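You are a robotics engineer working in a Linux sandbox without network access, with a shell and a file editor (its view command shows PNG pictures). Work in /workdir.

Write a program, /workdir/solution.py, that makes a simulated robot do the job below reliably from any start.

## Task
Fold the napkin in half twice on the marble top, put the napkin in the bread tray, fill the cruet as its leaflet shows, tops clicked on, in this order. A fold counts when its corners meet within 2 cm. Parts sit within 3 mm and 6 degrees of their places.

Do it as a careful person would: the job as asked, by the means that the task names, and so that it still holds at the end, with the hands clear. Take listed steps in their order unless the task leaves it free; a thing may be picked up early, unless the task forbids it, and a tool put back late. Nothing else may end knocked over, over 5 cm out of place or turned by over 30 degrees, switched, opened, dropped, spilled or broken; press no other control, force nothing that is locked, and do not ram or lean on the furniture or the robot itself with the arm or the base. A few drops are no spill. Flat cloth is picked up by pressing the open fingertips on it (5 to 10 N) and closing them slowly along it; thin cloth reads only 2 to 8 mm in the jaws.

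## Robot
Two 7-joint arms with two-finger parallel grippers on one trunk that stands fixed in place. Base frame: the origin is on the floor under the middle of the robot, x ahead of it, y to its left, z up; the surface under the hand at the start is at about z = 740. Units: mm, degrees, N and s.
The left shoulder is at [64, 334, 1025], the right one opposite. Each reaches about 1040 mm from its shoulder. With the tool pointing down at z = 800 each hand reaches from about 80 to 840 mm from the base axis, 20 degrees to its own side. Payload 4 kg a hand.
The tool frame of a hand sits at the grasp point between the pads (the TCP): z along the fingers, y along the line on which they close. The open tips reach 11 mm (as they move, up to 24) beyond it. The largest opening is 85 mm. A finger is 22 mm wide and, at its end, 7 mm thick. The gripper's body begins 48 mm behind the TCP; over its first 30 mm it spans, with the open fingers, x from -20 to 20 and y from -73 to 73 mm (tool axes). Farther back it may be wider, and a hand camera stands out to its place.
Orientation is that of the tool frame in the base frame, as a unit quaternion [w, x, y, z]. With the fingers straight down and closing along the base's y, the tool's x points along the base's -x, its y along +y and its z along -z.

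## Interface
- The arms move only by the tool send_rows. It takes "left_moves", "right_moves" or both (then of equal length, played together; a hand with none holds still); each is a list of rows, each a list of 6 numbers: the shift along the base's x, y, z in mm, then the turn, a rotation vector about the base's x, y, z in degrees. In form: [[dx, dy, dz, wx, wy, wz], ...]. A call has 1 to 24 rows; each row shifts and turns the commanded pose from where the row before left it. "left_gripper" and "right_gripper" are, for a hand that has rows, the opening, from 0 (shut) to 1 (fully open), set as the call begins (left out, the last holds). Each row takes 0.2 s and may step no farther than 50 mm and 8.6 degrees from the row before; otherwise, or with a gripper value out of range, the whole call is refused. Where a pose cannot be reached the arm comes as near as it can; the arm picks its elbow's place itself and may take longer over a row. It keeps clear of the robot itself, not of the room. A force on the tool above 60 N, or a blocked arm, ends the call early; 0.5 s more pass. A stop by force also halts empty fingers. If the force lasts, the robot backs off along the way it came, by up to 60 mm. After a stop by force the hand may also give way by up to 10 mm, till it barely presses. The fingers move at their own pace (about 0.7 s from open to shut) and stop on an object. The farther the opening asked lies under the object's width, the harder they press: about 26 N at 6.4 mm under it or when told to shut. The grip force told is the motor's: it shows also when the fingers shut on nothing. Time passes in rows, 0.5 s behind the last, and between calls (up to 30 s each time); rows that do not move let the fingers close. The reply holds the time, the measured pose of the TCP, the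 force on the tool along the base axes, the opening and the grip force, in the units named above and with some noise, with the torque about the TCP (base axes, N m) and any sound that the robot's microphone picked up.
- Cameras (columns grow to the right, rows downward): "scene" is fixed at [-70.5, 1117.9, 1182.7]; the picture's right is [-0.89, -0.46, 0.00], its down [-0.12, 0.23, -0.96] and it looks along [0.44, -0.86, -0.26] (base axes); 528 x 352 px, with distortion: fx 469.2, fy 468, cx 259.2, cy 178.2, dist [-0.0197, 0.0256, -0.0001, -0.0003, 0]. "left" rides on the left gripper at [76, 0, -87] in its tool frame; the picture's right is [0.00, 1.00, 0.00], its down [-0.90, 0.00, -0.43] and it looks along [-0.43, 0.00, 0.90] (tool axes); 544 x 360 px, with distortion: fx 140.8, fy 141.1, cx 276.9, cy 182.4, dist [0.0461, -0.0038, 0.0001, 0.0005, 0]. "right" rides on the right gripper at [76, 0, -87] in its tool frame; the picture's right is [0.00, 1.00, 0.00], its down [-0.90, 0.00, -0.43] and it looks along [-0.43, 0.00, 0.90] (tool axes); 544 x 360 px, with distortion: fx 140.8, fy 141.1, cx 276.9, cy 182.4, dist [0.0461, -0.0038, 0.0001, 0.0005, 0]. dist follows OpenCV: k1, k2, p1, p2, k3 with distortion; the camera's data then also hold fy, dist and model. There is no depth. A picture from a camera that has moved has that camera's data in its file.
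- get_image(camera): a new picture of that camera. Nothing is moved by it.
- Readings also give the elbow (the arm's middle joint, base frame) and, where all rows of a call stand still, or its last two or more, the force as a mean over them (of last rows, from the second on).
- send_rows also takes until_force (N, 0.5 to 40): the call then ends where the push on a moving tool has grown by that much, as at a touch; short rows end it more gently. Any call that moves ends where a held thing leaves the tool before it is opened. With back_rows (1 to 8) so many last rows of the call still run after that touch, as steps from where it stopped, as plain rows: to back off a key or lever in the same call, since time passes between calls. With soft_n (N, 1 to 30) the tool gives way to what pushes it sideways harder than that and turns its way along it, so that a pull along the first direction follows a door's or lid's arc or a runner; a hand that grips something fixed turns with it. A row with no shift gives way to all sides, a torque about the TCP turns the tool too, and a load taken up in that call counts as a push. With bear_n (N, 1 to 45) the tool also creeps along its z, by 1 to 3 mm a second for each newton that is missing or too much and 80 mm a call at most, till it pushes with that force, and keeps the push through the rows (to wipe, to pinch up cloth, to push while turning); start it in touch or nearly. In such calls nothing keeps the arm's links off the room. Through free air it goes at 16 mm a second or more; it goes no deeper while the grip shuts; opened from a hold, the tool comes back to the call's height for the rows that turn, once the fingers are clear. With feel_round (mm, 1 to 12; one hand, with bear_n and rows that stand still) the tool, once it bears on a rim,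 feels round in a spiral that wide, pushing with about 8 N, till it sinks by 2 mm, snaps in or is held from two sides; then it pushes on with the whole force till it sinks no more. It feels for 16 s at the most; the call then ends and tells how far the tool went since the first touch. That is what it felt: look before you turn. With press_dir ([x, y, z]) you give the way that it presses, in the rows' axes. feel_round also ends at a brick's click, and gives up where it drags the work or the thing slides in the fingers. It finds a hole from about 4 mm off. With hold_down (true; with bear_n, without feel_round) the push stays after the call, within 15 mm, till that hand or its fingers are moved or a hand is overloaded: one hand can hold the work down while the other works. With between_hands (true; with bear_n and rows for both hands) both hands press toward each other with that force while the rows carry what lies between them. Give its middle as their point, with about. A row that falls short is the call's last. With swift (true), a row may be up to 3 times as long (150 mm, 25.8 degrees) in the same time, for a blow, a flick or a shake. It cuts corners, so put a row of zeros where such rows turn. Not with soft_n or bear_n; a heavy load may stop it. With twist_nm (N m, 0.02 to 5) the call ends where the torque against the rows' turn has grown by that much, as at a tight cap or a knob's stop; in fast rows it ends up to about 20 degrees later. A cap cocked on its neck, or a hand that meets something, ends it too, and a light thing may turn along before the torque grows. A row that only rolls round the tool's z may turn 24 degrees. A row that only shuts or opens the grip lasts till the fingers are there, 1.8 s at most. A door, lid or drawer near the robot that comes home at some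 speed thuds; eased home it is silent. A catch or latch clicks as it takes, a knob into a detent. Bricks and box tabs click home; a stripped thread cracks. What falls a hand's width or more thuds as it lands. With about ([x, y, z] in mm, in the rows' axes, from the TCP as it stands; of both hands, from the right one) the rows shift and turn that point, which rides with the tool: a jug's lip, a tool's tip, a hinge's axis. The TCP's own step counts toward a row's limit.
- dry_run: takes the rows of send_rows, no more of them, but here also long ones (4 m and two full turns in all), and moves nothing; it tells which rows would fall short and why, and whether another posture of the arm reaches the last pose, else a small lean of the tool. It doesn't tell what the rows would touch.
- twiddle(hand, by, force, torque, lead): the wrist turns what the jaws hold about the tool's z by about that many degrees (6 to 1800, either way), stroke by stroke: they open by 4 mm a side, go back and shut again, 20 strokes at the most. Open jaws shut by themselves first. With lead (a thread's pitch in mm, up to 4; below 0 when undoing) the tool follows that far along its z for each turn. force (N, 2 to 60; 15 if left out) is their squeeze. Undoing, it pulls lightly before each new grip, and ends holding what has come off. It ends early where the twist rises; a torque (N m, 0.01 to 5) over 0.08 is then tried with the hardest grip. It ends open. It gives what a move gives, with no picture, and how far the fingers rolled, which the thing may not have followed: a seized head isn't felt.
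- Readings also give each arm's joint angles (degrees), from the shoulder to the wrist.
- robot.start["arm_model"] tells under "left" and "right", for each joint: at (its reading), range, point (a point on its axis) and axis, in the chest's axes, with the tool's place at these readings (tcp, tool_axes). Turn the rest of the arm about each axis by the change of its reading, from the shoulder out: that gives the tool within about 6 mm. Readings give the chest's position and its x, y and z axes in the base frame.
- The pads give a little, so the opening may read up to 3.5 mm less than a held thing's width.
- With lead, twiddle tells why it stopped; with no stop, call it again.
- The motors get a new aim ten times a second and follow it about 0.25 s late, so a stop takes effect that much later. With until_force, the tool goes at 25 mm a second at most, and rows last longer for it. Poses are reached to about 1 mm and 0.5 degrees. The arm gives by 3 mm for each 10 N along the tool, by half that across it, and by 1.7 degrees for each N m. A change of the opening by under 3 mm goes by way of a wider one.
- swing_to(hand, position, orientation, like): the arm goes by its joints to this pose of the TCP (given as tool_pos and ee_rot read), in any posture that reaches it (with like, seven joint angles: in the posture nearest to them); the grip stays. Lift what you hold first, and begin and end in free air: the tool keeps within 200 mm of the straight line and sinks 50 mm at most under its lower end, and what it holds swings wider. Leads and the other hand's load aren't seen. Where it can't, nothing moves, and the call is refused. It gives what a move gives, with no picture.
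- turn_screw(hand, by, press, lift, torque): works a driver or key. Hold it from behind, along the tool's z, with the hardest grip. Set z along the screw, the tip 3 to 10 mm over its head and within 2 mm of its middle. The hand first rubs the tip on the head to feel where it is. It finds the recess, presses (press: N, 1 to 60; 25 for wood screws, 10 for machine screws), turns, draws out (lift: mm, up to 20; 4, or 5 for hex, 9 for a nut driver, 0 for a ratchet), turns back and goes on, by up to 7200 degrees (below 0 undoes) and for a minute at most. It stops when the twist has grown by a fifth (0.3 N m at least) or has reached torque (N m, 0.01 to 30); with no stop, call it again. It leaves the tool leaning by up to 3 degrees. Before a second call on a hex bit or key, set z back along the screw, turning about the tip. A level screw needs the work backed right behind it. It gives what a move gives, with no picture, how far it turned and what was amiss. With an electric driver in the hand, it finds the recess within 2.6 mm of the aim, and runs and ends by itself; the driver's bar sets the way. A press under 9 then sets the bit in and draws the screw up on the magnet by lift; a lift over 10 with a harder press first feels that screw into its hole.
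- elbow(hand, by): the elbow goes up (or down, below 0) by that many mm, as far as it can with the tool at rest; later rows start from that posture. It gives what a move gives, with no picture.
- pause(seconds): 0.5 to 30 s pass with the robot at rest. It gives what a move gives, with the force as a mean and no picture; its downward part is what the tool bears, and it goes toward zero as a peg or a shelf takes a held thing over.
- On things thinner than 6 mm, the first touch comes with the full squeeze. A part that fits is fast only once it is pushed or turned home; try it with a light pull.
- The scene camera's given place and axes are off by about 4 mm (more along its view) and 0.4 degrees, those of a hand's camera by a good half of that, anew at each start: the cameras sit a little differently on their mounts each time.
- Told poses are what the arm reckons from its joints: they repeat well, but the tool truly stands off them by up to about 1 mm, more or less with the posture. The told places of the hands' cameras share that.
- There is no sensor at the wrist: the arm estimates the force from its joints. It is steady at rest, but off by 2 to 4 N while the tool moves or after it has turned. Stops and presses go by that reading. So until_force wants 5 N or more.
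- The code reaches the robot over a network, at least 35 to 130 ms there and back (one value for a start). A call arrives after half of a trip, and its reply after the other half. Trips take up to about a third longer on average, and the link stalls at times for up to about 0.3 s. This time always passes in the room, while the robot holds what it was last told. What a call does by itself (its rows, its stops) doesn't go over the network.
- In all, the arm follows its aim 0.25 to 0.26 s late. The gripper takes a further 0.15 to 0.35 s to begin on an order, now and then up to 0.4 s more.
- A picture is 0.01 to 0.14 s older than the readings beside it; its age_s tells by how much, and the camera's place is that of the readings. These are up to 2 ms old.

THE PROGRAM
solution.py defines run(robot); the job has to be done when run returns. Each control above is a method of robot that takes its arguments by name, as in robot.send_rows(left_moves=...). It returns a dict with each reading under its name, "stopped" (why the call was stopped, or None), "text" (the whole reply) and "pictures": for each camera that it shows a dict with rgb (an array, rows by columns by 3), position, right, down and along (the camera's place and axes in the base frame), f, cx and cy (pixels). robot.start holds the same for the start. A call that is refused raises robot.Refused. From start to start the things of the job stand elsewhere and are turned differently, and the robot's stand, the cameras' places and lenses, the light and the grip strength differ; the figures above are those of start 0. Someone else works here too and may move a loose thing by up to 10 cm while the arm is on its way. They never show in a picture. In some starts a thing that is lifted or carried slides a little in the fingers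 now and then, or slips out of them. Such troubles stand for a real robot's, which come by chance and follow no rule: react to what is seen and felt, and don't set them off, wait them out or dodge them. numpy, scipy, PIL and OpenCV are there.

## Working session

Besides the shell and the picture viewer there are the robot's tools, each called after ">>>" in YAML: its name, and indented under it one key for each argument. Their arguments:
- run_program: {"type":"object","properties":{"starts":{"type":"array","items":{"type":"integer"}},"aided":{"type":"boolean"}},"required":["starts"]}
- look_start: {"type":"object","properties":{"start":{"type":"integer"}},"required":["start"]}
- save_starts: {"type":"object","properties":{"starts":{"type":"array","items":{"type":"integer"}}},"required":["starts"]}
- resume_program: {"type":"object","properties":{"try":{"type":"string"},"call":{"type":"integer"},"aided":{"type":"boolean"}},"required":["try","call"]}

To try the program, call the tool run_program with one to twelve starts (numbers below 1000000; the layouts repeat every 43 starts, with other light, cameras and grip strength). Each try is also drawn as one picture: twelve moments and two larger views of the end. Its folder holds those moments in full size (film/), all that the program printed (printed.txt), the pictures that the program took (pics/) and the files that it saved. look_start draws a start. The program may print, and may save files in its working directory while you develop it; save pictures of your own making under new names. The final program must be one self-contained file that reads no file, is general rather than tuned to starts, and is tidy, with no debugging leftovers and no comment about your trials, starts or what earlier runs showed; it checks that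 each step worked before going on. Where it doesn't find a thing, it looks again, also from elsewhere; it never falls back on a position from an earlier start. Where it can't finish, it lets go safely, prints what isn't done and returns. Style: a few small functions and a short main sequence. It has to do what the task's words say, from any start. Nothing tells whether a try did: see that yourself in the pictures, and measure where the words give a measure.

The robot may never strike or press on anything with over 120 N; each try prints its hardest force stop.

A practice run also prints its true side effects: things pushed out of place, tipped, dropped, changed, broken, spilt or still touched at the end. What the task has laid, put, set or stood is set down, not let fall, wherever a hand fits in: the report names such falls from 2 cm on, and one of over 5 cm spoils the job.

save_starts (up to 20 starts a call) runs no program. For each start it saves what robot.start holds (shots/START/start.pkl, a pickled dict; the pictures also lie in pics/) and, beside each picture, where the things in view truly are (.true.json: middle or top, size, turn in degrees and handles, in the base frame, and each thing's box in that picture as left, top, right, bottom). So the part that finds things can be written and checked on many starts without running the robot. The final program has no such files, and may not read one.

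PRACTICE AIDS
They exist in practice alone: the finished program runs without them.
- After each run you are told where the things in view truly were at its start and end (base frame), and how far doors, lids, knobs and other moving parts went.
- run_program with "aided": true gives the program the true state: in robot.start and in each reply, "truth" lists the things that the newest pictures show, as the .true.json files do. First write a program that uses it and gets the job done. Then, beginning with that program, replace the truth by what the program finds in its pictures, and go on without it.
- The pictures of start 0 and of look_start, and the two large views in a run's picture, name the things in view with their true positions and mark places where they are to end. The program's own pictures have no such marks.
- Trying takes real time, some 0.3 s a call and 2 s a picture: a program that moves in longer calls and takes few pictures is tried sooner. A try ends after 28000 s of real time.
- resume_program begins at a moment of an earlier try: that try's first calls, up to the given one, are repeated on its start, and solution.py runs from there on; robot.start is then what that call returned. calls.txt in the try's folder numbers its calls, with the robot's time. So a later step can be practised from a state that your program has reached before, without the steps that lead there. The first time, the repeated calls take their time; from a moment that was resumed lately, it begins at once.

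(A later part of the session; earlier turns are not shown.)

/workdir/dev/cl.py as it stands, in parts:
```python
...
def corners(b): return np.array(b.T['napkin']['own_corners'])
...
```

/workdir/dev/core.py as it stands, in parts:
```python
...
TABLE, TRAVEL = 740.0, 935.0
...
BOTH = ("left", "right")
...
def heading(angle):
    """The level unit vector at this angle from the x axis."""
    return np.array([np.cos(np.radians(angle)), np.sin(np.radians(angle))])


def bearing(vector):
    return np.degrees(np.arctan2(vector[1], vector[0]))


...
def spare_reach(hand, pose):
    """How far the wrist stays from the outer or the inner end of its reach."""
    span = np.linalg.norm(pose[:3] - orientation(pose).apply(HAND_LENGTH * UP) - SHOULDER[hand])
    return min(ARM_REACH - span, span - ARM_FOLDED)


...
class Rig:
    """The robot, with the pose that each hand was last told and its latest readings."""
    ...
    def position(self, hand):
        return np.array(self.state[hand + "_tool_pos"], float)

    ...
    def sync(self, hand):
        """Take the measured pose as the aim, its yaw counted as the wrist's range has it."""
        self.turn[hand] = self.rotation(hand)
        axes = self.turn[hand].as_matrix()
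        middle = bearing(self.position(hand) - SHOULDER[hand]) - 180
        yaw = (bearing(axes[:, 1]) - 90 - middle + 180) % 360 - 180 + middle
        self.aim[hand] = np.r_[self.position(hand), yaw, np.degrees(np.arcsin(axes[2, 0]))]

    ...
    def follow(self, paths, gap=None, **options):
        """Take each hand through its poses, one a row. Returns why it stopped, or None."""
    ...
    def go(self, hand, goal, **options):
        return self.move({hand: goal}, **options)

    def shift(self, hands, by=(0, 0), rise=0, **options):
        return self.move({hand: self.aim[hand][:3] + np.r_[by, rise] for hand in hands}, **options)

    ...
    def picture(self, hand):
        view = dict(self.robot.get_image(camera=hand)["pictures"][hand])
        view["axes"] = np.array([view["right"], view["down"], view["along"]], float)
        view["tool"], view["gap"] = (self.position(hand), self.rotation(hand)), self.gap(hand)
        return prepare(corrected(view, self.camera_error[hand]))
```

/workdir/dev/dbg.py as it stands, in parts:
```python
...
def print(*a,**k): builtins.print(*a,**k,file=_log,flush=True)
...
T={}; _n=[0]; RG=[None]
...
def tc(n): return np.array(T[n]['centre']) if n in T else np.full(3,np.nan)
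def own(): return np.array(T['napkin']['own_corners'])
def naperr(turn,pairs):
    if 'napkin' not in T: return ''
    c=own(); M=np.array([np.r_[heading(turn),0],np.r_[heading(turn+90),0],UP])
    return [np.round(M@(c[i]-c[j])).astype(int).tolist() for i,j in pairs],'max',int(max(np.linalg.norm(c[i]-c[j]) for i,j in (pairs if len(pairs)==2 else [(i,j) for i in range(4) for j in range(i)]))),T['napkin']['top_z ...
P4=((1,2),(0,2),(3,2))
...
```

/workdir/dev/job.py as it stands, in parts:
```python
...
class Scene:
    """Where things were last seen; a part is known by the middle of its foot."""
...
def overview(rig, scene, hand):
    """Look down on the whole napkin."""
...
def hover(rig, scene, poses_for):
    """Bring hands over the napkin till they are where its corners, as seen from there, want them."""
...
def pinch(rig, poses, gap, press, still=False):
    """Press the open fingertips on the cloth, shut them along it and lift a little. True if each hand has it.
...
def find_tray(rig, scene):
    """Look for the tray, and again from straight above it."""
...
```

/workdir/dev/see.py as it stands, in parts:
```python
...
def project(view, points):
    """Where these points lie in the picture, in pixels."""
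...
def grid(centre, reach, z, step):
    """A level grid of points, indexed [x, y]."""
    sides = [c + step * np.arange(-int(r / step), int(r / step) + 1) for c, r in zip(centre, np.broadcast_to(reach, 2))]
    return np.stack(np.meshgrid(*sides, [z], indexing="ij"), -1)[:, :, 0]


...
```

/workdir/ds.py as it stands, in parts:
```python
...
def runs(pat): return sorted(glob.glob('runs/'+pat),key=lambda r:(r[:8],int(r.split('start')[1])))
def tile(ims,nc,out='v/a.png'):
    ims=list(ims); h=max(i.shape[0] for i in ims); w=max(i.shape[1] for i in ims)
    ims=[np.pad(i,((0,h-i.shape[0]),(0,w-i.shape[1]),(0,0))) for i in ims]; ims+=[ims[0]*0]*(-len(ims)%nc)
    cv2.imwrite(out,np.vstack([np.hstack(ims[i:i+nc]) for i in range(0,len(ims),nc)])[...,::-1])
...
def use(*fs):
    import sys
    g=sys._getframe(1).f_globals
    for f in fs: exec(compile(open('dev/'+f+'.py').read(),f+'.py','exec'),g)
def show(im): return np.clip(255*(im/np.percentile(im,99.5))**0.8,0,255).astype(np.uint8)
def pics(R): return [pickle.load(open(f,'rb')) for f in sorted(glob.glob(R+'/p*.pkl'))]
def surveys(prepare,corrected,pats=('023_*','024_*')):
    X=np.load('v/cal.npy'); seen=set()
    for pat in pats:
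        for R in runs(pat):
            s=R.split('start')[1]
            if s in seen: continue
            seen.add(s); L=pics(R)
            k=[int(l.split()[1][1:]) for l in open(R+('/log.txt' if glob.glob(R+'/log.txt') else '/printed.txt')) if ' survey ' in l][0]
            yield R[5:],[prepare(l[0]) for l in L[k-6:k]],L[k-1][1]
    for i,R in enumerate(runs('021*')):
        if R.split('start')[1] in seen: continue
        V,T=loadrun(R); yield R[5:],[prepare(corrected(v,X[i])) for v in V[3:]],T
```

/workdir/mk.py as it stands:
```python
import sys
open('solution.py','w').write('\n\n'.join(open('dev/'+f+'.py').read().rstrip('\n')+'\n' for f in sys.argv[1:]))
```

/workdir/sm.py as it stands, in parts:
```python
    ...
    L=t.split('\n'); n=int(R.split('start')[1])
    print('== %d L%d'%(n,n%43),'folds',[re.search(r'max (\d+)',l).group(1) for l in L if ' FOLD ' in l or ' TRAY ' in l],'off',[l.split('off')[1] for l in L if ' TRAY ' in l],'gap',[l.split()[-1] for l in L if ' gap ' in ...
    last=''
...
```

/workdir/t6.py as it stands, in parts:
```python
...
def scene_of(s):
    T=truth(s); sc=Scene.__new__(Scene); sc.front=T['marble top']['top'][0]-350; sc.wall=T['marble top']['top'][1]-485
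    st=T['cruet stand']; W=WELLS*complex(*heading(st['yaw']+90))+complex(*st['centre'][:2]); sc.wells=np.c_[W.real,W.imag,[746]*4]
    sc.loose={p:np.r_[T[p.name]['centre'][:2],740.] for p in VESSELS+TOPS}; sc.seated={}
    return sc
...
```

```bash
cd /workdir && cat > nf.py <<'EOF'
import re,sys
from ds import *
F=[]
for R in [r for p in sys.argv[1:] for r in runs(p+'_*')]:
    L=open(R+'/log.txt').read().split('\n'); n=int(R.split('start')[1])
    f=[l for l in L if ' FOLD ' in l]; t=[l for l in L if ' TRAY ' in l]
    if len(f)<2 or not t: continue
    g=lambda l:np.array(eval(re.search(r'\[\[.*\]\]',l).group(0))); m=lambda l:int(re.search(r'max (\d+)',l).group(1))
    yaw,lean=[float(x) for x in re.search(r'TRAY \[(.*?)\]',t[-1]).group(1).split()]
    F.append(g(f[1]).ravel())
    print(R[6:9],'%3d L%2d'%(n,n%43),'f1 %2d'%m(f[0]),'f2 %2d'%m(f[1]),str(g(f[1]).tolist()).replace(' ','').ljust(34),'diag %3d lean %2d'%(yaw+270,lean),'tray %2d'%m(t[-1]),str(g(t[-1]).tolist()).replace(' ','').ljust(36),t[-1].split('off')[1])
print(np.mean(F,0),np.std(F,0))
EOF
python3 nf.py 033 034 035
```

```text
33_ 131 L 2 f1  6 f2  9 [[-2,0,1],[-2,-8,3],[-5,-3,7]]     diag  59 lean  0 tray  7 [[0,0,2],[-2,-7,2],[-4,-5,1]]         [ 14. -15.]
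33_ 141 L12 f1  5 f2  9 [[0,1,1],[-3,1,2],[1,8,5]]         diag 135 lean  0 tray 14 [[-3,0,4],[-14,0,1],[-14,3,3]]        [  8. -17.]
33_ 153 L24 f1  4 f2  4 [[-2,1,1],[-2,2,2],[-1,4,2]]       diag 153 lean  0 tray 15 [[-2,1,4],[-1,0,6],[10,5,-3]]         [  5. -15.]
33_ 164 L35 f1  4 f2 13 [[-1,2,1],[0,-7,6],[-10,1,7]]      diag  41 lean  4 tray 14 [[0,0,1],[-3,-14,3],[1,-3,2]]         [ 9. -6.]
33_ 168 L39 f1  5 f2  6 [[-1,1,1],[-2,-5,1],[-2,-2,5]]     diag  41 lean  0 tray 10 [[0,-2,1],[-5,-8,2],[-3,-6,6]]        [ 6. -6.]
33_ 174 L 2 f1 16 f2 11 [[0,1,0],[5,5,3],[-1,8,8]]         diag  59 lean  0 tray 14 [[-1,-2,0],[-1,-1,6],[0,11,7]]        [-10.  -4.]
33_ 179 L 7 f1  4 f2 13 [[-1,2,1],[-4,4,3],[1,12,7]]       diag 107 lean  0 tray 11 [[-2,0,1],[-5,2,4],[-2,9,6]]          [  8. -16.]
33_ 184 L12 f1  5 f2  9 [[-3,2,1],[-4,1,3],[0,8,4]]        diag 133 lean  0 tray  6 [[-1,0,3],[-5,1,1],[1,3,1]]           [ -3. -15.]
33_ 196 L24 f1  5 f2  9 [[0,1,1],[-3,-2,1],[-9,1,2]]       diag 155 lean  0 tray  4 [[-1,-2,1],[-1,-2,2],[-1,3,3]]        [17.  8.]
33_ 207 L35 f1  3 f2  9 [[-1,2,1],[-4,1,3],[-3,5,7]]       diag  39 lean  6 tray 15 [[-1,-1,0],[-7,-3,5],[-3,12,7]]       [-10.   1.]
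34_   7 L 7 f1  5 f2  7 [[-1,2,1],[-1,-2,4],[-3,1,7]]      diag 105 lean  0 tray  7 [[0,-2,1],[2,-5,3],[4,-1,6]]          [8. 8.]
34_   8 L 8 f1  4 f2 15 [[-1,2,1],[3,-2,5],[1,5,15]]       diag 141 lean  0 tray 10 [[0,-2,0],[4,-3,2],[6,1,7]]           [ 1. 11.]
34_   9 L 9 f1  3 f2 15 [[-2,3,1],[-1,6,4],[3,14,5]]       diag  67 lean  0 tray 10 [[-1,2,1],[-3,6,3],[-3,10,4]]         [  4. -12.]
34_  10 L10 f1  3 f2 13 [[-1,1,1],[-5,-5,2],[-11,3,7]]     diag 127 lean  0 tray  7 [[1,-4,1],[2,-7,2],[2,-1,5]]          [ 1. 13.]
34_  15 L15 f1  2 f2  7 [[-1,2,1],[-1,1,2],[0,5,5]]        diag  55 lean 10 tray  7 [[-1,0,1],[-1,-1,3],[2,5,5]]          [-5.  4.]
34_  19 L19 f1 11 f2 12 [[-3,1,1],[-2,5,1],[3,12,2]]       diag 143 lean  0 tray  6 [[-3,0,0],[-3,3,1],[1,5,2]]           [-3. -2.]
34_  26 L26 f1  5 f2 19 [[-2,2,1],[-1,6,8],[3,15,13]]      diag 127 lean  0 tray 18 [[-1,1,1],[-3,6,8],[3,15,11]]         [-11.  -6.]
35_   7 L 7 f1  4 f2 10 [[-1,1,1],[-2,3,5],[-5,7,6]]       diag 105 lean  0 tray 15 [[0,-1,0],[-4,0,7],[-3,12,6]]         [-9.  2.]
35_  11 L11 f1  7 f2  5 [[3,-1,1],[0,-3,1],[-2,-2,2]]      diag  33 lean  0 tray 23 [[0,-1,2],[-13,-6,-12],[-16,-11,-11]]  [ -1. -10.]
35_  18 L18 f1  5 f2 14 [[-1,0,1],[-7,-3,2],[-13,2,5]]     diag 109 lean  0 tray 19 [[-2,-1,0],[-13,-2,2],[-18,5,5]]      [-5. -3.]
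35_  19 L19 f1  6 f2 12 [[-2,0,1],[-3,0,2],[1,10,8]]       diag  53 lean  0 tray 13 [[-1,0,4],[-4,1,5],[1,7,11]]          [-12.   8.]
35_  26 L26 f1  4 f2 11 [[-1,1,1],[-5,-7,3],[-10,-1,6]]    diag 127 lean  0 tray  6 [[-1,-1,1],[1,-6,2],[0,-1,4]]         [ 4. 11.]
35_  27 L27 f1  4 f2  7 [[-2,1,1],[-2,-3,2],[-2,-3,6]]     diag  31 lean  0 tray 17 [[-1,0,1],[-10,-9,2],[-11,-13,2]]     [  8. -17.]
35_  38 L38 f1  5 f2 11 [[0,1,1],[-5,-8,2],[-11,-2,3]]     diag  51 lean  0 tray 10 [[0,-1,1],[-3,-10,2],[-3,-8,4]]       [14. -7.]
35_  41 L41 f1  6 f2 15 [[-1,2,1],[-3,6,3],[1,13,9]]       diag  47 lean  0 tray  8 [[-1,0,0],[-7,3,3],[-3,5,6]]          [2. 6.]
[-1.1  1.2  1.  -2.2 -0.6  2.9 -3.   4.8  6.1] [1.2 0.9 0.2 2.5 4.5 1.6 4.8 5.6 3.1]
```

```bash
cd /workdir && grep -n -i -E "hang|tray" dev/e*.py dev/x*.py dev/job1.py | cut -c1-190 | head -40
```

```text
dev/e4.py:43:    # tray
dev/e4.py:47:    b.by(L,20*UP,n=3,grip=0); sh(b,L,'lifted'); b.by(L,170*UP,step=15); err(b,'hang',u,P4); b.pic('right')
dev/e4.py:48:    T=b.T['tray']; ta=(T['yaw']-a+45)%90-45+a; tv=rv([0,0,ta]).apply([0,1,0]); tc=np.array(T['top'])
dev/e5.py:20:    b.by(L,20*UP,n=3,grip=0); sh(b,L,'lifted'); b.by(L,170*UP,step=15); err(b,'hang',u,P4); nap(b); b.pic('scene'); b.pic('left')
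dev/e5.py:21:    T=b.T['tray'] if 'tray' in b.T else dict(yaw=-78,top=[591,344,745]); ta=(T['yaw']-a+45)%90-45; Q=rv([0,0,ta]); n=Q.apply(n); t=Q.apply(t); tc=np.array(T['top'])+off*t
dev/e6.py:14:    b.by(L,20*UP,n=3,grip=0); sh(b,L,'lifted'); b.by(L,(170 if len(side)>2 else 220)*UP,step=15); err(b,'hang',u,P4); nap(b); b.pic('left')
dev/e6.py:15:    T=b.T['tray']; ta=(T['yaw']-a+45)%90-45; Q=rv([0,0,ta]); n=Q.apply(n); tc=np.array(T['top']); r=(74 if len(side)>2 else 105)-inn-(6 if inn<40 else 0)-shift*gap/3
dev/e7.py:13:    b.path({h:[(b.cmd[h][0]+210*np.sin(t)*UP-150*(1-np.cos(t))*n,b.cmd[h][1]) for t in np.linspace(0,np.pi/2,17)[1:]]}); err(b,'hang',u,P4)
dev/e7.py:14:    T=b.T['tray']; ta=(T['yaw']-a+45)%90-45+90; n=rv([0,0,ta]).apply(n); tc=np.array(T['top']); r=105-inn; R=down(yaw+ta); R2=rv(pit*np.cross(UP,n))*R
dev/e8.py:13:    T=b.T['tray']; ta=(T['yaw']-a+45)%90-45-90; n=rv([0,0,ta]).apply(n); tc=np.array(T['top']); r=105-inn; R=down(yaw+ta)
dev/x1.py:31:def put_in_tray(rig, scene):
dev/x1.py:32:    middle, turn = find_tray(rig, scene)
dev/x1.py:40:    print('diag',diagonal,'from',rig.aim['left'],'tray',middle)
dev/x1.py:48:    rig.shift(["left"], rise=60, rows=3); rig.picture('left'); nap('done',rig); print('off',tc('napkin')[:2]-tc('bread tray')[:2])
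dev/x3.py:19:        put_in_tray(rig, scene)
dev/x4.py:5:    def rep(n): rig.picture('left'); print(n, tc('bread tray'), T['tray']['yaw'], own().ravel(), rig.state['left_contact_force'], rig.state['right_contact_force'], rig.gap('right
dev/job1.py:16:        self.loose, self.seated, self.tray = {}, {}, None
dev/job1.py:399:def find_tray(rig, scene):
dev/job1.py:400:    """Look for the tray, and again from straight above it."""
dev/job1.py:404:        found, score, turn = find_square([rig.picture("left")], spot, reach, TRAY_TOP, TRAY_SIDE, ORANGE)
dev/job1.py:408:    raise GiveUp("the bread tray is not in sight")
dev/job1.py:411:def put_in_tray(rig, scene):
dev/job1.py:412:    """Draw the napkin by its closed corner over the rim, along a diagonal of the tray."""
dev/job1.py:413:    middle, turn = find_tray(rig, scene)
dev/job1.py:460:        put_in_tray(rig, scene)
```

```bash
cd /workdir && for s in 11 27 18 38; do t=$(grep " FOLD " runs/035_start$s/log.txt | tail -1 | awk '{print $1}'); echo $s $t; awk -v t=$t '{x=$0; if (match(x,/[0-9]+\.[0-9]/)) {v=substr(x,RSTART,RLENGTH)+0; if (v>t && v<t+7) print substr(x,1,90)}}' runs/035_start$s/calls.txt; done; grep -h " cal " runs/035_start{11,27,18,38}/log.txt | awk 'NR%3==0'
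```

```text
11 278
157 278.9 s send_rows
158 280.4 s send_rows
159 283.4 s send_rows
160 283.6 s get_image
27 151
83 151.9 s send_rows
84 152.8 s send_rows
85 156.2 s send_rows
86 156.3 s get_image
87 157.2 s send_rows
88 157.3 s get_image
18 268
161 268.3 s send_rows
162 269.1 s send_rows
163 272.2 s send_rows
164 272.3 s get_image
165 274.4 s send_rows
166 274.4 s get_image
38 243
154 243.2 s send_rows
155 244.7 s send_rows
156 247.8 s send_rows
157 247.9 s get_image
131 p24 cal [-0.38, 0.14, -1.71, 0.15, -0.06, 0.04] nan 0
 69 p15 cal [-3.17, 2.74, 1.72, -0.07, -0.24, -0.38] nan 0
178 p33 cal [0.66, 0.21, -0.94, -0.04, -0.01, -0.18] nan 0
170 p33 cal [-0.59, 2.09, 0.23, -0.01, -0.07, -0.12] nan 0
```

```bash
cd /workdir && cat > dev/x5.py <<'EOF'
def rep(n,rig):
    rig.picture('left'); c=own(); print(n,rig.position('left'),'c2',c[2],'mid',tc('napkin'),naperr(rig.aim['left'][3]+135,P4)[:4])
def run(robot):
    rig=Rig(robot)
    for h in BOTH: rig.sync(h)
    scene=Scene.__new__(Scene); rig.picture('left'); scene.front=T['marble top']['top'][0]-350 if 'marble top' in T else 293; scene.wall=-500
    scene.napkin=np.tile(tc('napkin')[:2],(4,1)); scene.napkin_turn=0
    overview(rig,scene,'left')
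    middle, turn = find_tray(rig, scene)
    def pinches(corners):
        return {"left": np.r_[corners[1] - 11 * heading(scene.napkin_turn + 135), TRAVEL, scene.napkin_turn - 135, 0]}
    pinch(rig, hover(rig, scene, pinches), 46, 736, True); rep('pinched',rig)
    rig.shift(["left"], rise=80, step=15); rep('lifted',rig)
    diagonal = (turn + 45) % 90 + 90 * (middle[0] < scene.napkin[:, 0].mean() + 30 and middle[0] < 620)
    diagonal += 90 * (diagonal < 20) - 90 * (diagonal > 165)
    lean=0
    for along, z in ((-150,860),(-100,830),(-50,820),(0,810),(56,800),(76,773)):
        pose = np.r_[middle + along * heading(diagonal), z, diagonal - 270, lean]
        while spare_reach("left", pose) < 5 and pose[4] < 25:
            pose[4] = lean = lean + 2
        rig.go("left", pose, step=12); rep(along,rig)
    rig.shift(["left"], rows=3, gap=30)
    rig.shift(["left"], rise=60, rows=3); rep('done',rig)
    scene.napkin = scene.napkin - scene.napkin.mean(0) + middle
    overview(rig,scene,'left')
EOF
python3 mk.py core see job dbg x5
```

```text
(no output)
```

>>> resume_program:
  try: "035_start11"
  call: 160
  aided: true

```text
start 11: the program ran to its end; ended at 330 s after 38 calls; force stops 0; side effects: none; picture: runs/036_start11/film.png
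truly, at the start (base frame, mm): napkin middle [590.0, 31.0, 741.0], its own corners [[420.0, 146.0, 741.0], [468.0, -133.0, 741.0], [762.0, -90.0, 741.0], [714.0, 194.0, 745.0]], 99% lying open; marble top top [643.0, -15.0, 740.0], turned -90.0 degrees; tray top [675.0, 303.0, 745.0], turned -101.0 degrees; cruet stand middle [631.0, -387.0, 751.0], turned -13.0 degrees; oil bottle middle [690.0, -260.0, 791.0], turned -57.0 degrees; salt shaker middle [422.0, -225.0, 775.0], turned 70.0 degrees; chilli pot middle [650.0, -178.0, 767.0], turned 164.0 degrees; cheese pot middle [430.0, -368.0, 767.0], turned -114.0 degrees; bottle cap middle [344.0, -261.0, 748.0], turned 121.0 degrees; shaker top middle [455.0, -304.0, 749.0], turned 90.0 degrees; chilli pot lid middle [368.0, -448.0, 747.0], turned 22.0 degrees; cheese pot lid middle [561.0, -230.0, 747.0], turned 157.0 degrees; bread tray middle [675.0, 303.0, 757.0], turned -101.0 degrees
truly, at the end (base frame, mm): napkin middle [681.0, 326.0, 751.0], its own corners [[609.0, 270.0, 749.0], [612.0, 257.0, 761.0], [609.0, 258.0, 759.0], [608.0, 275.0, 749.0]], 25% lying open; marble top top [643.0, -15.0, 740.0], turned -90.0 degrees; tray top [681.0, 339.0, 745.0], turned -102.0 degrees; cruet stand middle [631.0, -387.0, 751.0], turned -13.0 degrees; oil bottle middle [690.0, -260.0, 791.0], turned -57.0 degrees; salt shaker middle [422.0, -225.0, 775.0], turned 70.0 degrees; chilli pot middle [495.0, -411.0, 767.0], turned 104.0 degrees; cheese pot middle [430.0, -368.0, 767.0], turned -114.0 degrees; bottle cap middle [344.0, -261.0, 748.0], turned 121.0 degrees; shaker top middle [455.0, -304.0, 749.0], turned 90.0 degrees; chilli pot lid middle [368.0, -448.0, 747.0], turned 22.0 degrees; cheese pot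 lid middle [561.0, -230.0, 747.0], turned 157.0 degrees; bread tray middle [681.0, 339.0, 757.0], turned -102.0 degrees; label middle [588.0, 548.0, 816.0], turned -90.0 degrees; label feeder middle [641.0, 548.0, 777.0], turned -90.0 degrees; cruet leaflet middle [859.0, -200.0, 873.0], turned -91.0 degrees
truly, parts that move: mailer right inner wall turns from 90 (shut) to 0 (open) degrees: 0 at the start, 0 to 0 on the way, 0 at the end; mailer right lid wing turns from 90 (shut) to 0 (open) degrees: 0 at the start, 0 to 0 on the way, 0 at the end
```

```bash
cd /workdir && cat > tv.py <<'EOF'
import sys
from ds import *
use('see')
R=sys.argv[1]; L=pics(R); ims=[]
for k in range(int(sys.argv[2]),len(L)+1):
    v,T,h,c=L[k-1]; m=np.array(T['bread tray']['centre'])
    P=grid(m[:2]+[-50,-60],(210,220),755,1.4)[::-1,::-1]
    im=show(cv2.remap(v['rgb'],project(v,P).astype('f4'),None,cv2.INTER_CUBIC)).copy(); cv2.putText(im,str(k),(5,20),0,.6,(255,0,0),2); ims.append(im)
tile(ims,5)
EOF
cut -c1-190 runs/036_start11/log.txt; python3 tv.py runs/036_start11 6
```

```text
284 p02 overview left sides [150.  147.4 143.7 146. ] turn 12.8
290 p04 tray [0. 3.] 0.0
306 p05 pinch True [1.5]
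pinched [531.   50.7 778.8] c2 [674. -44. 741.] mid [595.  10. 744.] ([[3, -1, 1], [-1, -3, 1], [-2, -2, 2]], 'max', 5, 763.0)
lifted [530.3  50.8 859.7] c2 [622. -27. 741.] mid [562.  31. 767.] ([[2, -1, 1], [-3, -2, 1], [-4, 0, 2]], 'max', 6, 843.0)
-150 [555.1 259.1 858.9] c2 [509. 146. 741.] mid [547. 220. 766.] ([[2, 0, 1], [-7, -7, 2], [-10, -6, 3]], 'max', 13, 842.0)
-100 [597.1 286.8 828.9] c2 [509. 147. 741.] mid [558. 228. 760.] ([[1, -1, 1], [-13, -8, 2], [-16, -7, 3]], 'max', 18, 812.0)
-50 [639.9 313.  818.9] c2 [523. 186. 741.] mid [587. 257. 767.] ([[0, -1, 1], [-14, -6, 1], [-16, -5, 3]], 'max', 17, 802.0)
0 [681.1 340.1 809. ] c2 [555. 229. 741.] mid [625. 285. 774.] ([[0, 0, 1], [-11, -4, 14], [-9, -5, 23]], 'max', 25, 816.0)
56 [728.  370.4 798.7] c2 [595. 261. 761.] mid [671. 318. 753.] ([[0, 1, 2], [-6, -2, -12], [-9, -4, -12]], 'max', 17, 786.0)
76 [745.4 381.8 773.5] c2 [611. 257. 758.] mid [684. 328. 751.] ([[-1, 3, 1], [-14, -2, -10], [-19, -4, -9]], 'max', 21, 790.0)
done [746.  381.3 832.6] c2 [609. 258. 759.] mid [681. 326. 751.] ([[0, 3, 2], [-12, -2, -10], [-16, -5, -10]], 'max', 22, 777.0)
329 p15 overview left sides [141.5 166.  137.8 163.3] turn -5.7
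```

View /workdir/v/a.png

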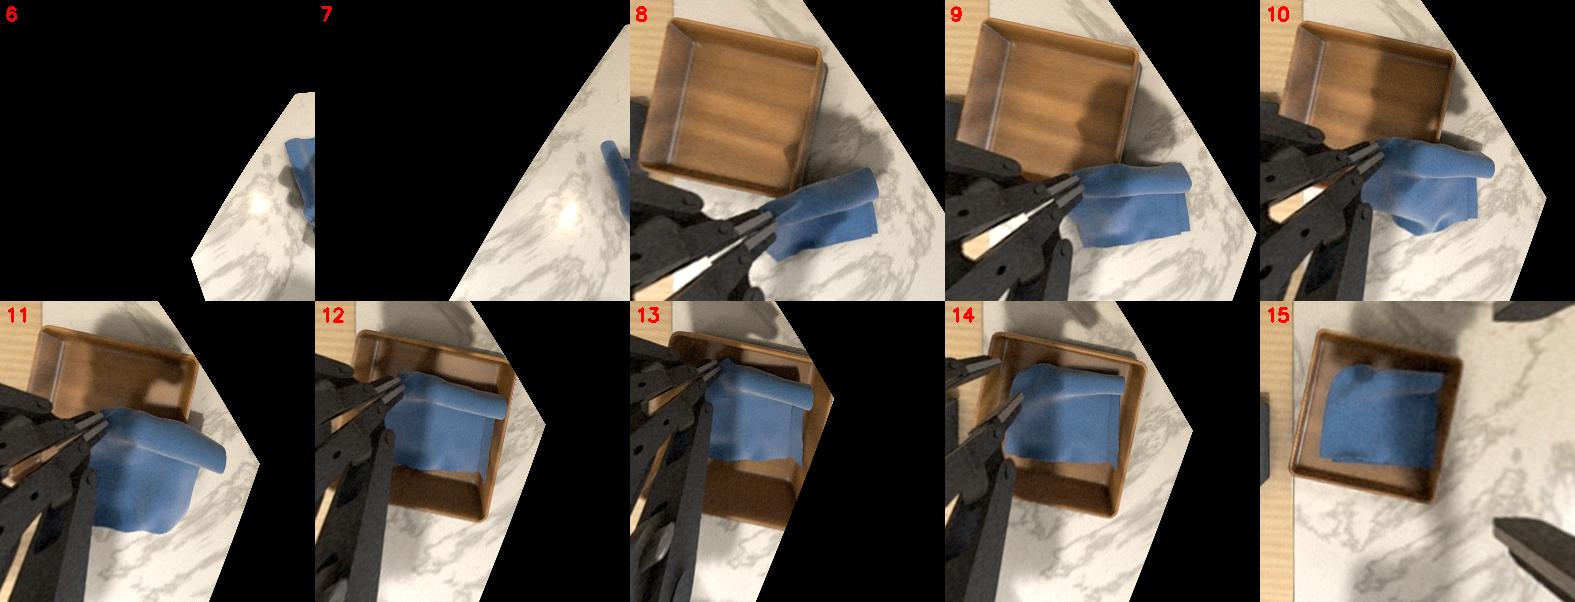

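```bash
cd /workdir && cat > dev/x5.py <<'EOF'
def rep(n,rig):
    rig.picture('left'); c=own(); print(n,rig.aim['left'],'dir %.0f'%bearing(rig.position('left')-c[2]),naperr(rig.aim['left'][3]+135,P4)[:4])
def run(robot):
    rig=Rig(robot)
    for h in BOTH: rig.sync(h)
    scene=Scene.__new__(Scene); rig.picture('left'); scene.front=T['marble top']['top'][0]-350 if 'marble top' in T else 293; scene.wall=-500
    scene.napkin=np.tile(tc('napkin')[:2],(4,1)); scene.napkin_turn=0
    overview(rig,scene,'left')
    middle, turn = find_tray(rig, scene)
    def pinches(corners):
        return {"left": np.r_[corners[1] - 11 * heading(scene.napkin_turn + 135), TRAVEL, scene.napkin_turn - 135, 0]}
    pinch(rig, hover(rig, scene, pinches), 46, 736, True)
    rig.shift(["left"], rise=80, step=15); rep('lifted',rig)
    diagonal = (turn + 45) % 90 + 90 * (middle[0] < scene.napkin[:, 0].mean() + 30 and middle[0] < 620)
    diagonal += 90 * (diagonal < 20) - 90 * (diagonal > 165)
    pose=rig.aim['left'].copy()
    for along, z in WAY:
        if along==WAY[0][0] and diagonal>90: along=-150
        goal=np.r_[middle + along * heading(diagonal), z]
        poses=[]
        for spot in np.linspace(pose[:3],goal,min(24,int(np.linalg.norm(goal-pose[:3])/11)+1)+1)[1:]:
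            tail=pose[:2]-TAIL*heading(pose[3]+270)
            pose=np.r_[spot,bearing(spot[:2]-tail)-270,pose[4]]
            pose[4]+=2*(spare_reach('left',pose)<8)
            poses.append(pose)
        rig.follow({'left':poses}); rep(along,rig)
    rig.shift(["left"], rows=3, gap=30)
    rig.shift(["left"], rise=60, rows=3); rep('done',rig); print('diag',diagonal,'off',tc('napkin')[:2]-tc('bread tray')[:2])
    scene.napkin = scene.napkin - scene.napkin.mean(0) + middle
    overview(rig,scene,'left')
WAY=((-240,860),(-150,850),(-100,830),(0,810),(56,800),(76,773)); TAIL=100
EOF
python3 mk.py core see job dbg x5
```

```text
(no output)
```

>>> resume_program:
  try: "035_start11"
  call: 160
  aided: true

```text
start 11: the program ran to its end; ended at 329 s after 37 calls; force stops 0; side effects: none; picture: runs/037_start11/film.png
truly, at the start (base frame, mm): napkin middle [590.0, 31.0, 741.0], its own corners [[420.0, 146.0, 741.0], [468.0, -133.0, 741.0], [762.0, -90.0, 741.0], [714.0, 194.0, 745.0]], 99% lying open; marble top top [643.0, -15.0, 740.0], turned -90.0 degrees; tray top [675.0, 303.0, 745.0], turned -101.0 degrees; cruet stand middle [631.0, -387.0, 751.0], turned -13.0 degrees; oil bottle middle [690.0, -260.0, 791.0], turned -57.0 degrees; salt shaker middle [422.0, -225.0, 775.0], turned 70.0 degrees; chilli pot middle [650.0, -178.0, 767.0], turned 164.0 degrees; cheese pot middle [430.0, -368.0, 767.0], turned -114.0 degrees; bottle cap middle [344.0, -261.0, 748.0], turned 121.0 degrees; shaker top middle [455.0, -304.0, 749.0], turned 90.0 degrees; chilli pot lid middle [368.0, -448.0, 747.0], turned 22.0 degrees; cheese pot lid middle [561.0, -230.0, 747.0], turned 157.0 degrees; bread tray middle [675.0, 303.0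, 757.0], turned -101.0 degrees
truly, at the end (base frame, mm): napkin middle [678.0, 328.0, 748.0], its own corners [[599.0, 270.0, 748.0], [598.0, 265.0, 747.0], [599.0, 265.0, 746.0], [600.0, 272.0, 749.0]], 26% lying open; marble top top [643.0, -15.0, 740.0], turned -90.0 degrees; tray top [681.0, 339.0, 745.0], turned -102.0 degrees; cruet stand middle [631.0, -387.0, 751.0], turned -13.0 degrees; oil bottle middle [690.0, -260.0, 791.0], turned -57.0 degrees; salt shaker middle [422.0, -225.0, 775.0], turned 70.0 degrees; chilli pot middle [495.0, -411.0, 767.0], turned 104.0 degrees; cheese pot middle [430.0, -368.0, 767.0], turned -114.0 degrees; bottle cap middle [344.0, -261.0, 748.0], turned 121.0 degrees; shaker top middle [455.0, -304.0, 749.0], turned 90.0 degrees; chilli pot lid middle [368.0, -448.0, 747.0], turned 22.0 degrees; cheese pot lid middle [561.0, -230.0, 747.0], turned 157.0 degrees; bread tray middle [681.0, 339.0, 757.0], turned -102.0 degrees; label middle [588.0, 548.0, 816.0], turned -90.0 degrees; label feeder middle [641.0, 548.0, 777.0], turned -90.0 degrees; cruet leaflet middle [859.0, -200.0, 873.0], turned -91.0 degrees
truly, parts that move: mailer right inner wall turns from 90 (shut) to 0 (open) degrees: 0 at the start, 0 to 0 on the way, 0 at the end; mailer right lid wing turns from 90 (shut) to 0 (open) degrees: 0 at the start, 0 to 0 on the way, 0 at the end
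```

```bash
cd /workdir && cut -c1-190 runs/037_start11/log.txt; python3 tv.py runs/037_start11 6
```

```text
284 p02 overview left sides [150.3 147.7 143.8 146.5] turn 12.8
289 p04 tray [0. 3.] 0.0
304 p05 pinch True [2.1]
lifted [ 530.4   51.1  860.  -122.2    0. ] dir 141 ([[2, -1, 1], [-3, -2, 1], [-4, -1, 2]], 'max', 6, 842.0)
-240 [ 479.7  211.3  860.  -154.     0. ] dir 107 ([[2, -2, 1], [-1, -3, 1], [-4, -1, 2]], 'max', 5, 842.0)
-150 [ 555.2  260.3  850.  -196.7    0. ] dir 61 ([[1, -2, 1], [-2, -2, 1], [-4, 0, 2]], 'max', 5, 832.0)
-100 [ 597.1  287.5  830.  -211.4    0. ] dir 50 ([[2, -1, 1], [-2, -1, 1], [-4, -1, 2]], 'max', 6, 812.0)
0 [ 681.  342.  810. -227.    0.] dir 36 ([[5, -2, 8], [2, 0, 13], [0, 0, 16]], 'max', 16, 792.0)
56 [ 728.   372.5  800.  -231.1    0. ] dir 37 ([[-1, 0, 1], [-6, 0, 2], [-7, 0, 3]], 'max', 7, 781.0)
76 [ 744.7  383.4  773.  -232.2    0. ] dir 39 ([[-1, 0, 1], [-6, 1, 2], [-8, 2, 3]], 'max', 9, 765.0)
done [ 744.7  383.4  833.  -232.2    0. ] dir 39 ([[0, -1, 1], [-5, -1, 2], [-7, 0, 3]], 'max', 7, 762.0)
diag 33 off [ -3. -11.]
328 p14 overview left sides [149.1 152.5 151.1 153.5] turn -7.8
```

View /workdir/v/a.png

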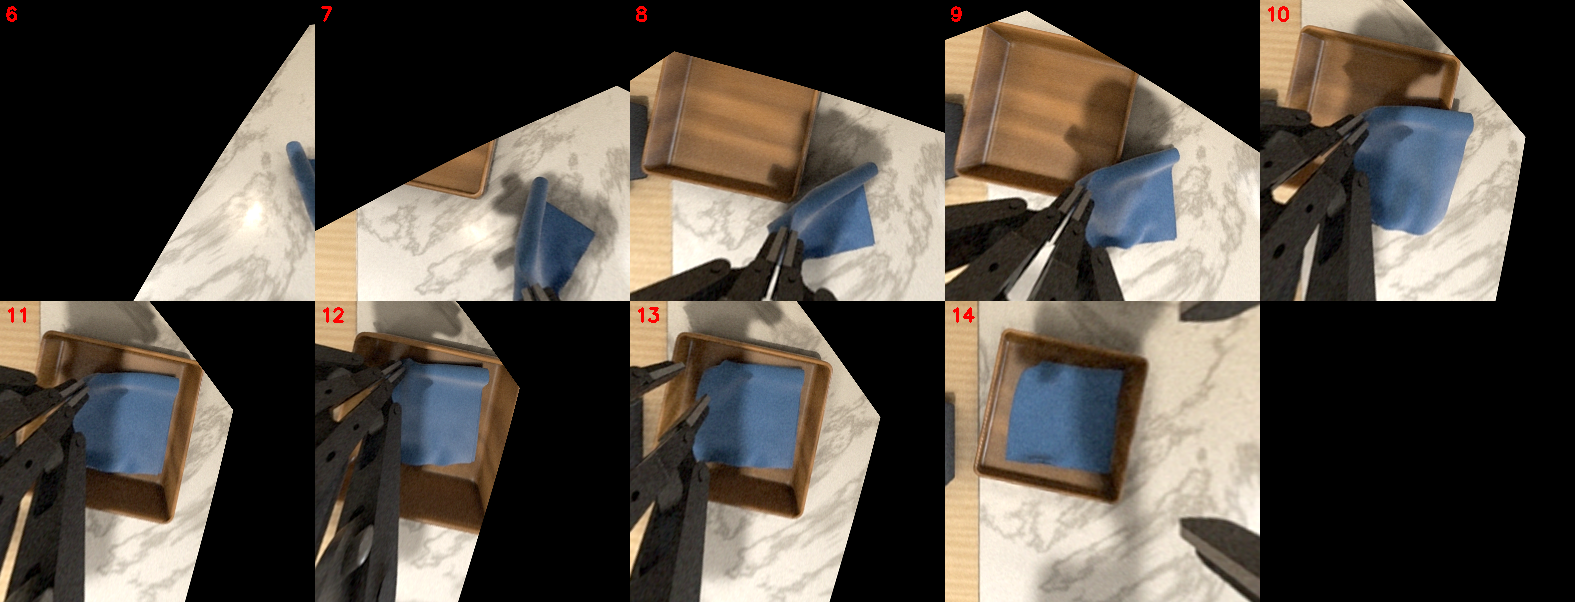

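```bash
cd /workdir && wc -l dev/*.py && cat dev/core.py
```

```text
    99 dev/base.py
    36 dev/cl.py
    35 dev/cl2.py
   152 dev/core.py
    95 dev/dbg.py
    16 dev/e1.py
    27 dev/e10.py
     7 dev/e11.py
    10 dev/e12.py
    23 dev/e2.py
    27 dev/e3.py
    52 dev/e4.py
    25 dev/e5.py
    19 dev/e6.py
    22 dev/e7.py
    22 dev/e8.py
    11 dev/e9.py
   622 dev/job.py
   468 dev/job1.py
   471 dev/job2.py
   530 dev/job3.py
   256 dev/see.py
    23 dev/see0.py
   247 dev/see1.py
    60 dev/x1.py
    17 dev/x2.py
    22 dev/x3.py
    16 dev/x4.py
    31 dev/x5.py
  3441 total
"""Fold the napkin twice, lay it in the bread tray, fill the cruet and click its tops on.

Lengths are in mm and angles in degrees, in the base frame. A pose is (x, y, z, yaw, lean):
the tool points down, is turned by yaw and leans about the line on which its fingers close.
"""
from collections import namedtuple
from functools import lru_cache

import cv2
import numpy as np
from scipy.optimize import least_squares
from scipy.spatial.transform import Rotation

TABLE, TRAVEL = 740.0, 935.0
UP = np.array([0.0, 0.0, 1.0])
BOTH = ("left", "right")
SHOULDER = {"left": np.array([64, 334, 1025]), "right": np.array([64, -334, 1025])}
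HOME = {"left": (450, 300, 1000, -90, 0), "right": (450, -300, 1000, -90, 0)}
HOME_JOINTS = {"left": [4, 14, 0, 99, 0, 67, -94], "right": [4, 14, 0, 99, 0, 67, 86]}
ARM_FOLDED, ARM_REACH, HAND_LENGTH = 242, 722, 309


class GiveUp(Exception):
    """A step can't be done."""


# ---------------------------------------------------------------- motion

def heading(angle):
    """The level unit vector at this angle from the x axis."""
    return np.array([np.cos(np.radians(angle)), np.sin(np.radians(angle))])


def bearing(vector):
    return np.degrees(np.arctan2(vector[1], vector[0]))


def distance(a, b):
    """The level distance between points."""
    return np.linalg.norm(np.asarray(a)[..., :2] - np.asarray(b)[..., :2], axis=-1)


def orientation(pose):
    return Rotation.from_euler("ZY", [pose[3], pose[4] + 180], degrees=True)


def tip_length(gap):
    """How far the fingertips reach beyond the TCP at this opening."""
    return 24 - 13 * (max(gap - 10, 0) / 75) ** 2


def spare_reach(hand, pose):
    """How far the wrist stays from the outer or the inner end of its reach."""
    span = np.linalg.norm(pose[:3] - orientation(pose).apply(HAND_LENGTH * UP) - SHOULDER[hand])
    return min(ARM_REACH - span, span - ARM_FOLDED)


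def within_reach(hand, pose):
    """The pose, drawn back along x as far as the arm needs."""
    pose = np.array(pose, float)
    while spare_reach(hand, pose) < 10 and pose[0] > 300:
        pose[0] -= 5
    return pose


class Rig:
    """The robot, with the pose that each hand was last told and its latest readings."""

    def __init__(self, robot):
        self.robot, self.state = robot, robot.start
        self.aim, self.turn = {}, {}
        self.camera_error = {hand: np.zeros(6) for hand in BOTH}
        self.snaps = 0

    def call(self, control, **arguments):
        self.state = getattr(self.robot, control)(**arguments)
        self.snaps += any(line.startswith("heard") and "snap" in line for line in self.state["text"].splitlines())
        return self.state

    def position(self, hand):
        return np.array(self.state[hand + "_tool_pos"], float)

    def rotation(self, hand):
        return Rotation.from_quat(np.roll(self.state[hand + "_ee_rot"], -1))

    def gap(self, hand):
        return self.state[hand + "_finger_gap"]

    def sync(self, hand):
        """Take the measured pose as the aim, its yaw counted as the wrist's range has it."""
        self.turn[hand] = self.rotation(hand)
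        axes = self.turn[hand].as_matrix()
        middle = bearing(self.position(hand) - SHOULDER[hand]) - 180
        yaw = (bearing(axes[:, 1]) - 90 - middle + 180) % 360 - 180 + middle
        self.aim[hand] = np.r_[self.position(hand), yaw, np.degrees(np.arcsin(axes[2, 0]))]

    def swing(self, hand, pose, joints):
        """Bring the arm to a pose by its joints, in the posture nearest to these."""
        self.call("swing_to", hand=hand, position=list(pose[:3]), like=list(joints),
                  orientation=np.roll(orientation(pose).as_quat(), 1).tolist())
        self.sync(hand)

    def unwind(self, hand):
        """Turn the shoulder back if it has crept round, as that takes the elbow to the wall. The tool stays."""
        joints = np.array(self.state[hand + "_joint angles"])
        if abs(joints[0]) > 55:
            joints[[0, 2, 4]] = bearing(self.aim[hand][:3] - SHOULDER[hand]), 0, 0
            self.swing(hand, self.aim[hand], joints)

    def follow(self, paths, gap=None, **options):
        """Take each hand through its poses, one a row. Returns why it stopped, or None."""
        for hand, poses in paths.items():
            rows = options[hand + "_moves"] = []
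            for pose in poses:
                turn = (orientation(pose) * self.turn[hand].inv()).as_rotvec(degrees=True)
                rows.append(np.r_[pose[:3] - self.aim[hand][:3], turn].tolist())
                self.aim[hand], self.turn[hand] = np.array(pose, float), orientation(pose)
            if gap is not None:
                options[hand + "_gripper"] = float(np.clip(gap / 85, 0, 1))
        stopped = self.call("send_rows", **options)["stopped"]
        for hand in paths:
            if stopped or "bear_n" in options or distance(self.position(hand), self.aim[hand]) > 6:
                self.sync(hand)
        return stopped

    def move(self, goals, step=40, rows=1, **options):
        """Take each hand straight to its goal; what a goal leaves out stays as it is."""
        for _ in range(5):
            ways = {hand: np.r_[goal, self.aim[hand][len(goal):]] - self.aim[hand] for hand, goal in goals.items()}
            count = max(rows, *(int(max(np.linalg.norm(way[:3]) / step, np.linalg.norm(way[3:]) / 7)) + 1
                                for way in ways.values()))
            share = np.arange(1, count + 1)[:24, None] / count
            stopped = self.follow({hand: self.aim[hand] + share * way for hand, way in ways.items()}, **options)
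            if stopped or count <= 24:
                break
        return stopped

    def go(self, hand, goal, **options):
        return self.move({hand: goal}, **options)

    def shift(self, hands, by=(0, 0), rise=0, **options):
        return self.move({hand: self.aim[hand][:3] + np.r_[by, rise] for hand in hands}, **options)

    def level(self, hands, z, **options):
        return self.move({hand: np.r_[self.aim[hand][:2], z] for hand in hands}, **options)

    def picture(self, hand):
        view = dict(self.robot.get_image(camera=hand)["pictures"][hand])
        view["axes"] = np.array([view["right"], view["down"], view["along"]], float)
        view["tool"], view["gap"] = (self.position(hand), self.rotation(hand)), self.gap(hand)
        return prepare(corrected(view, self.camera_error[hand]))
```

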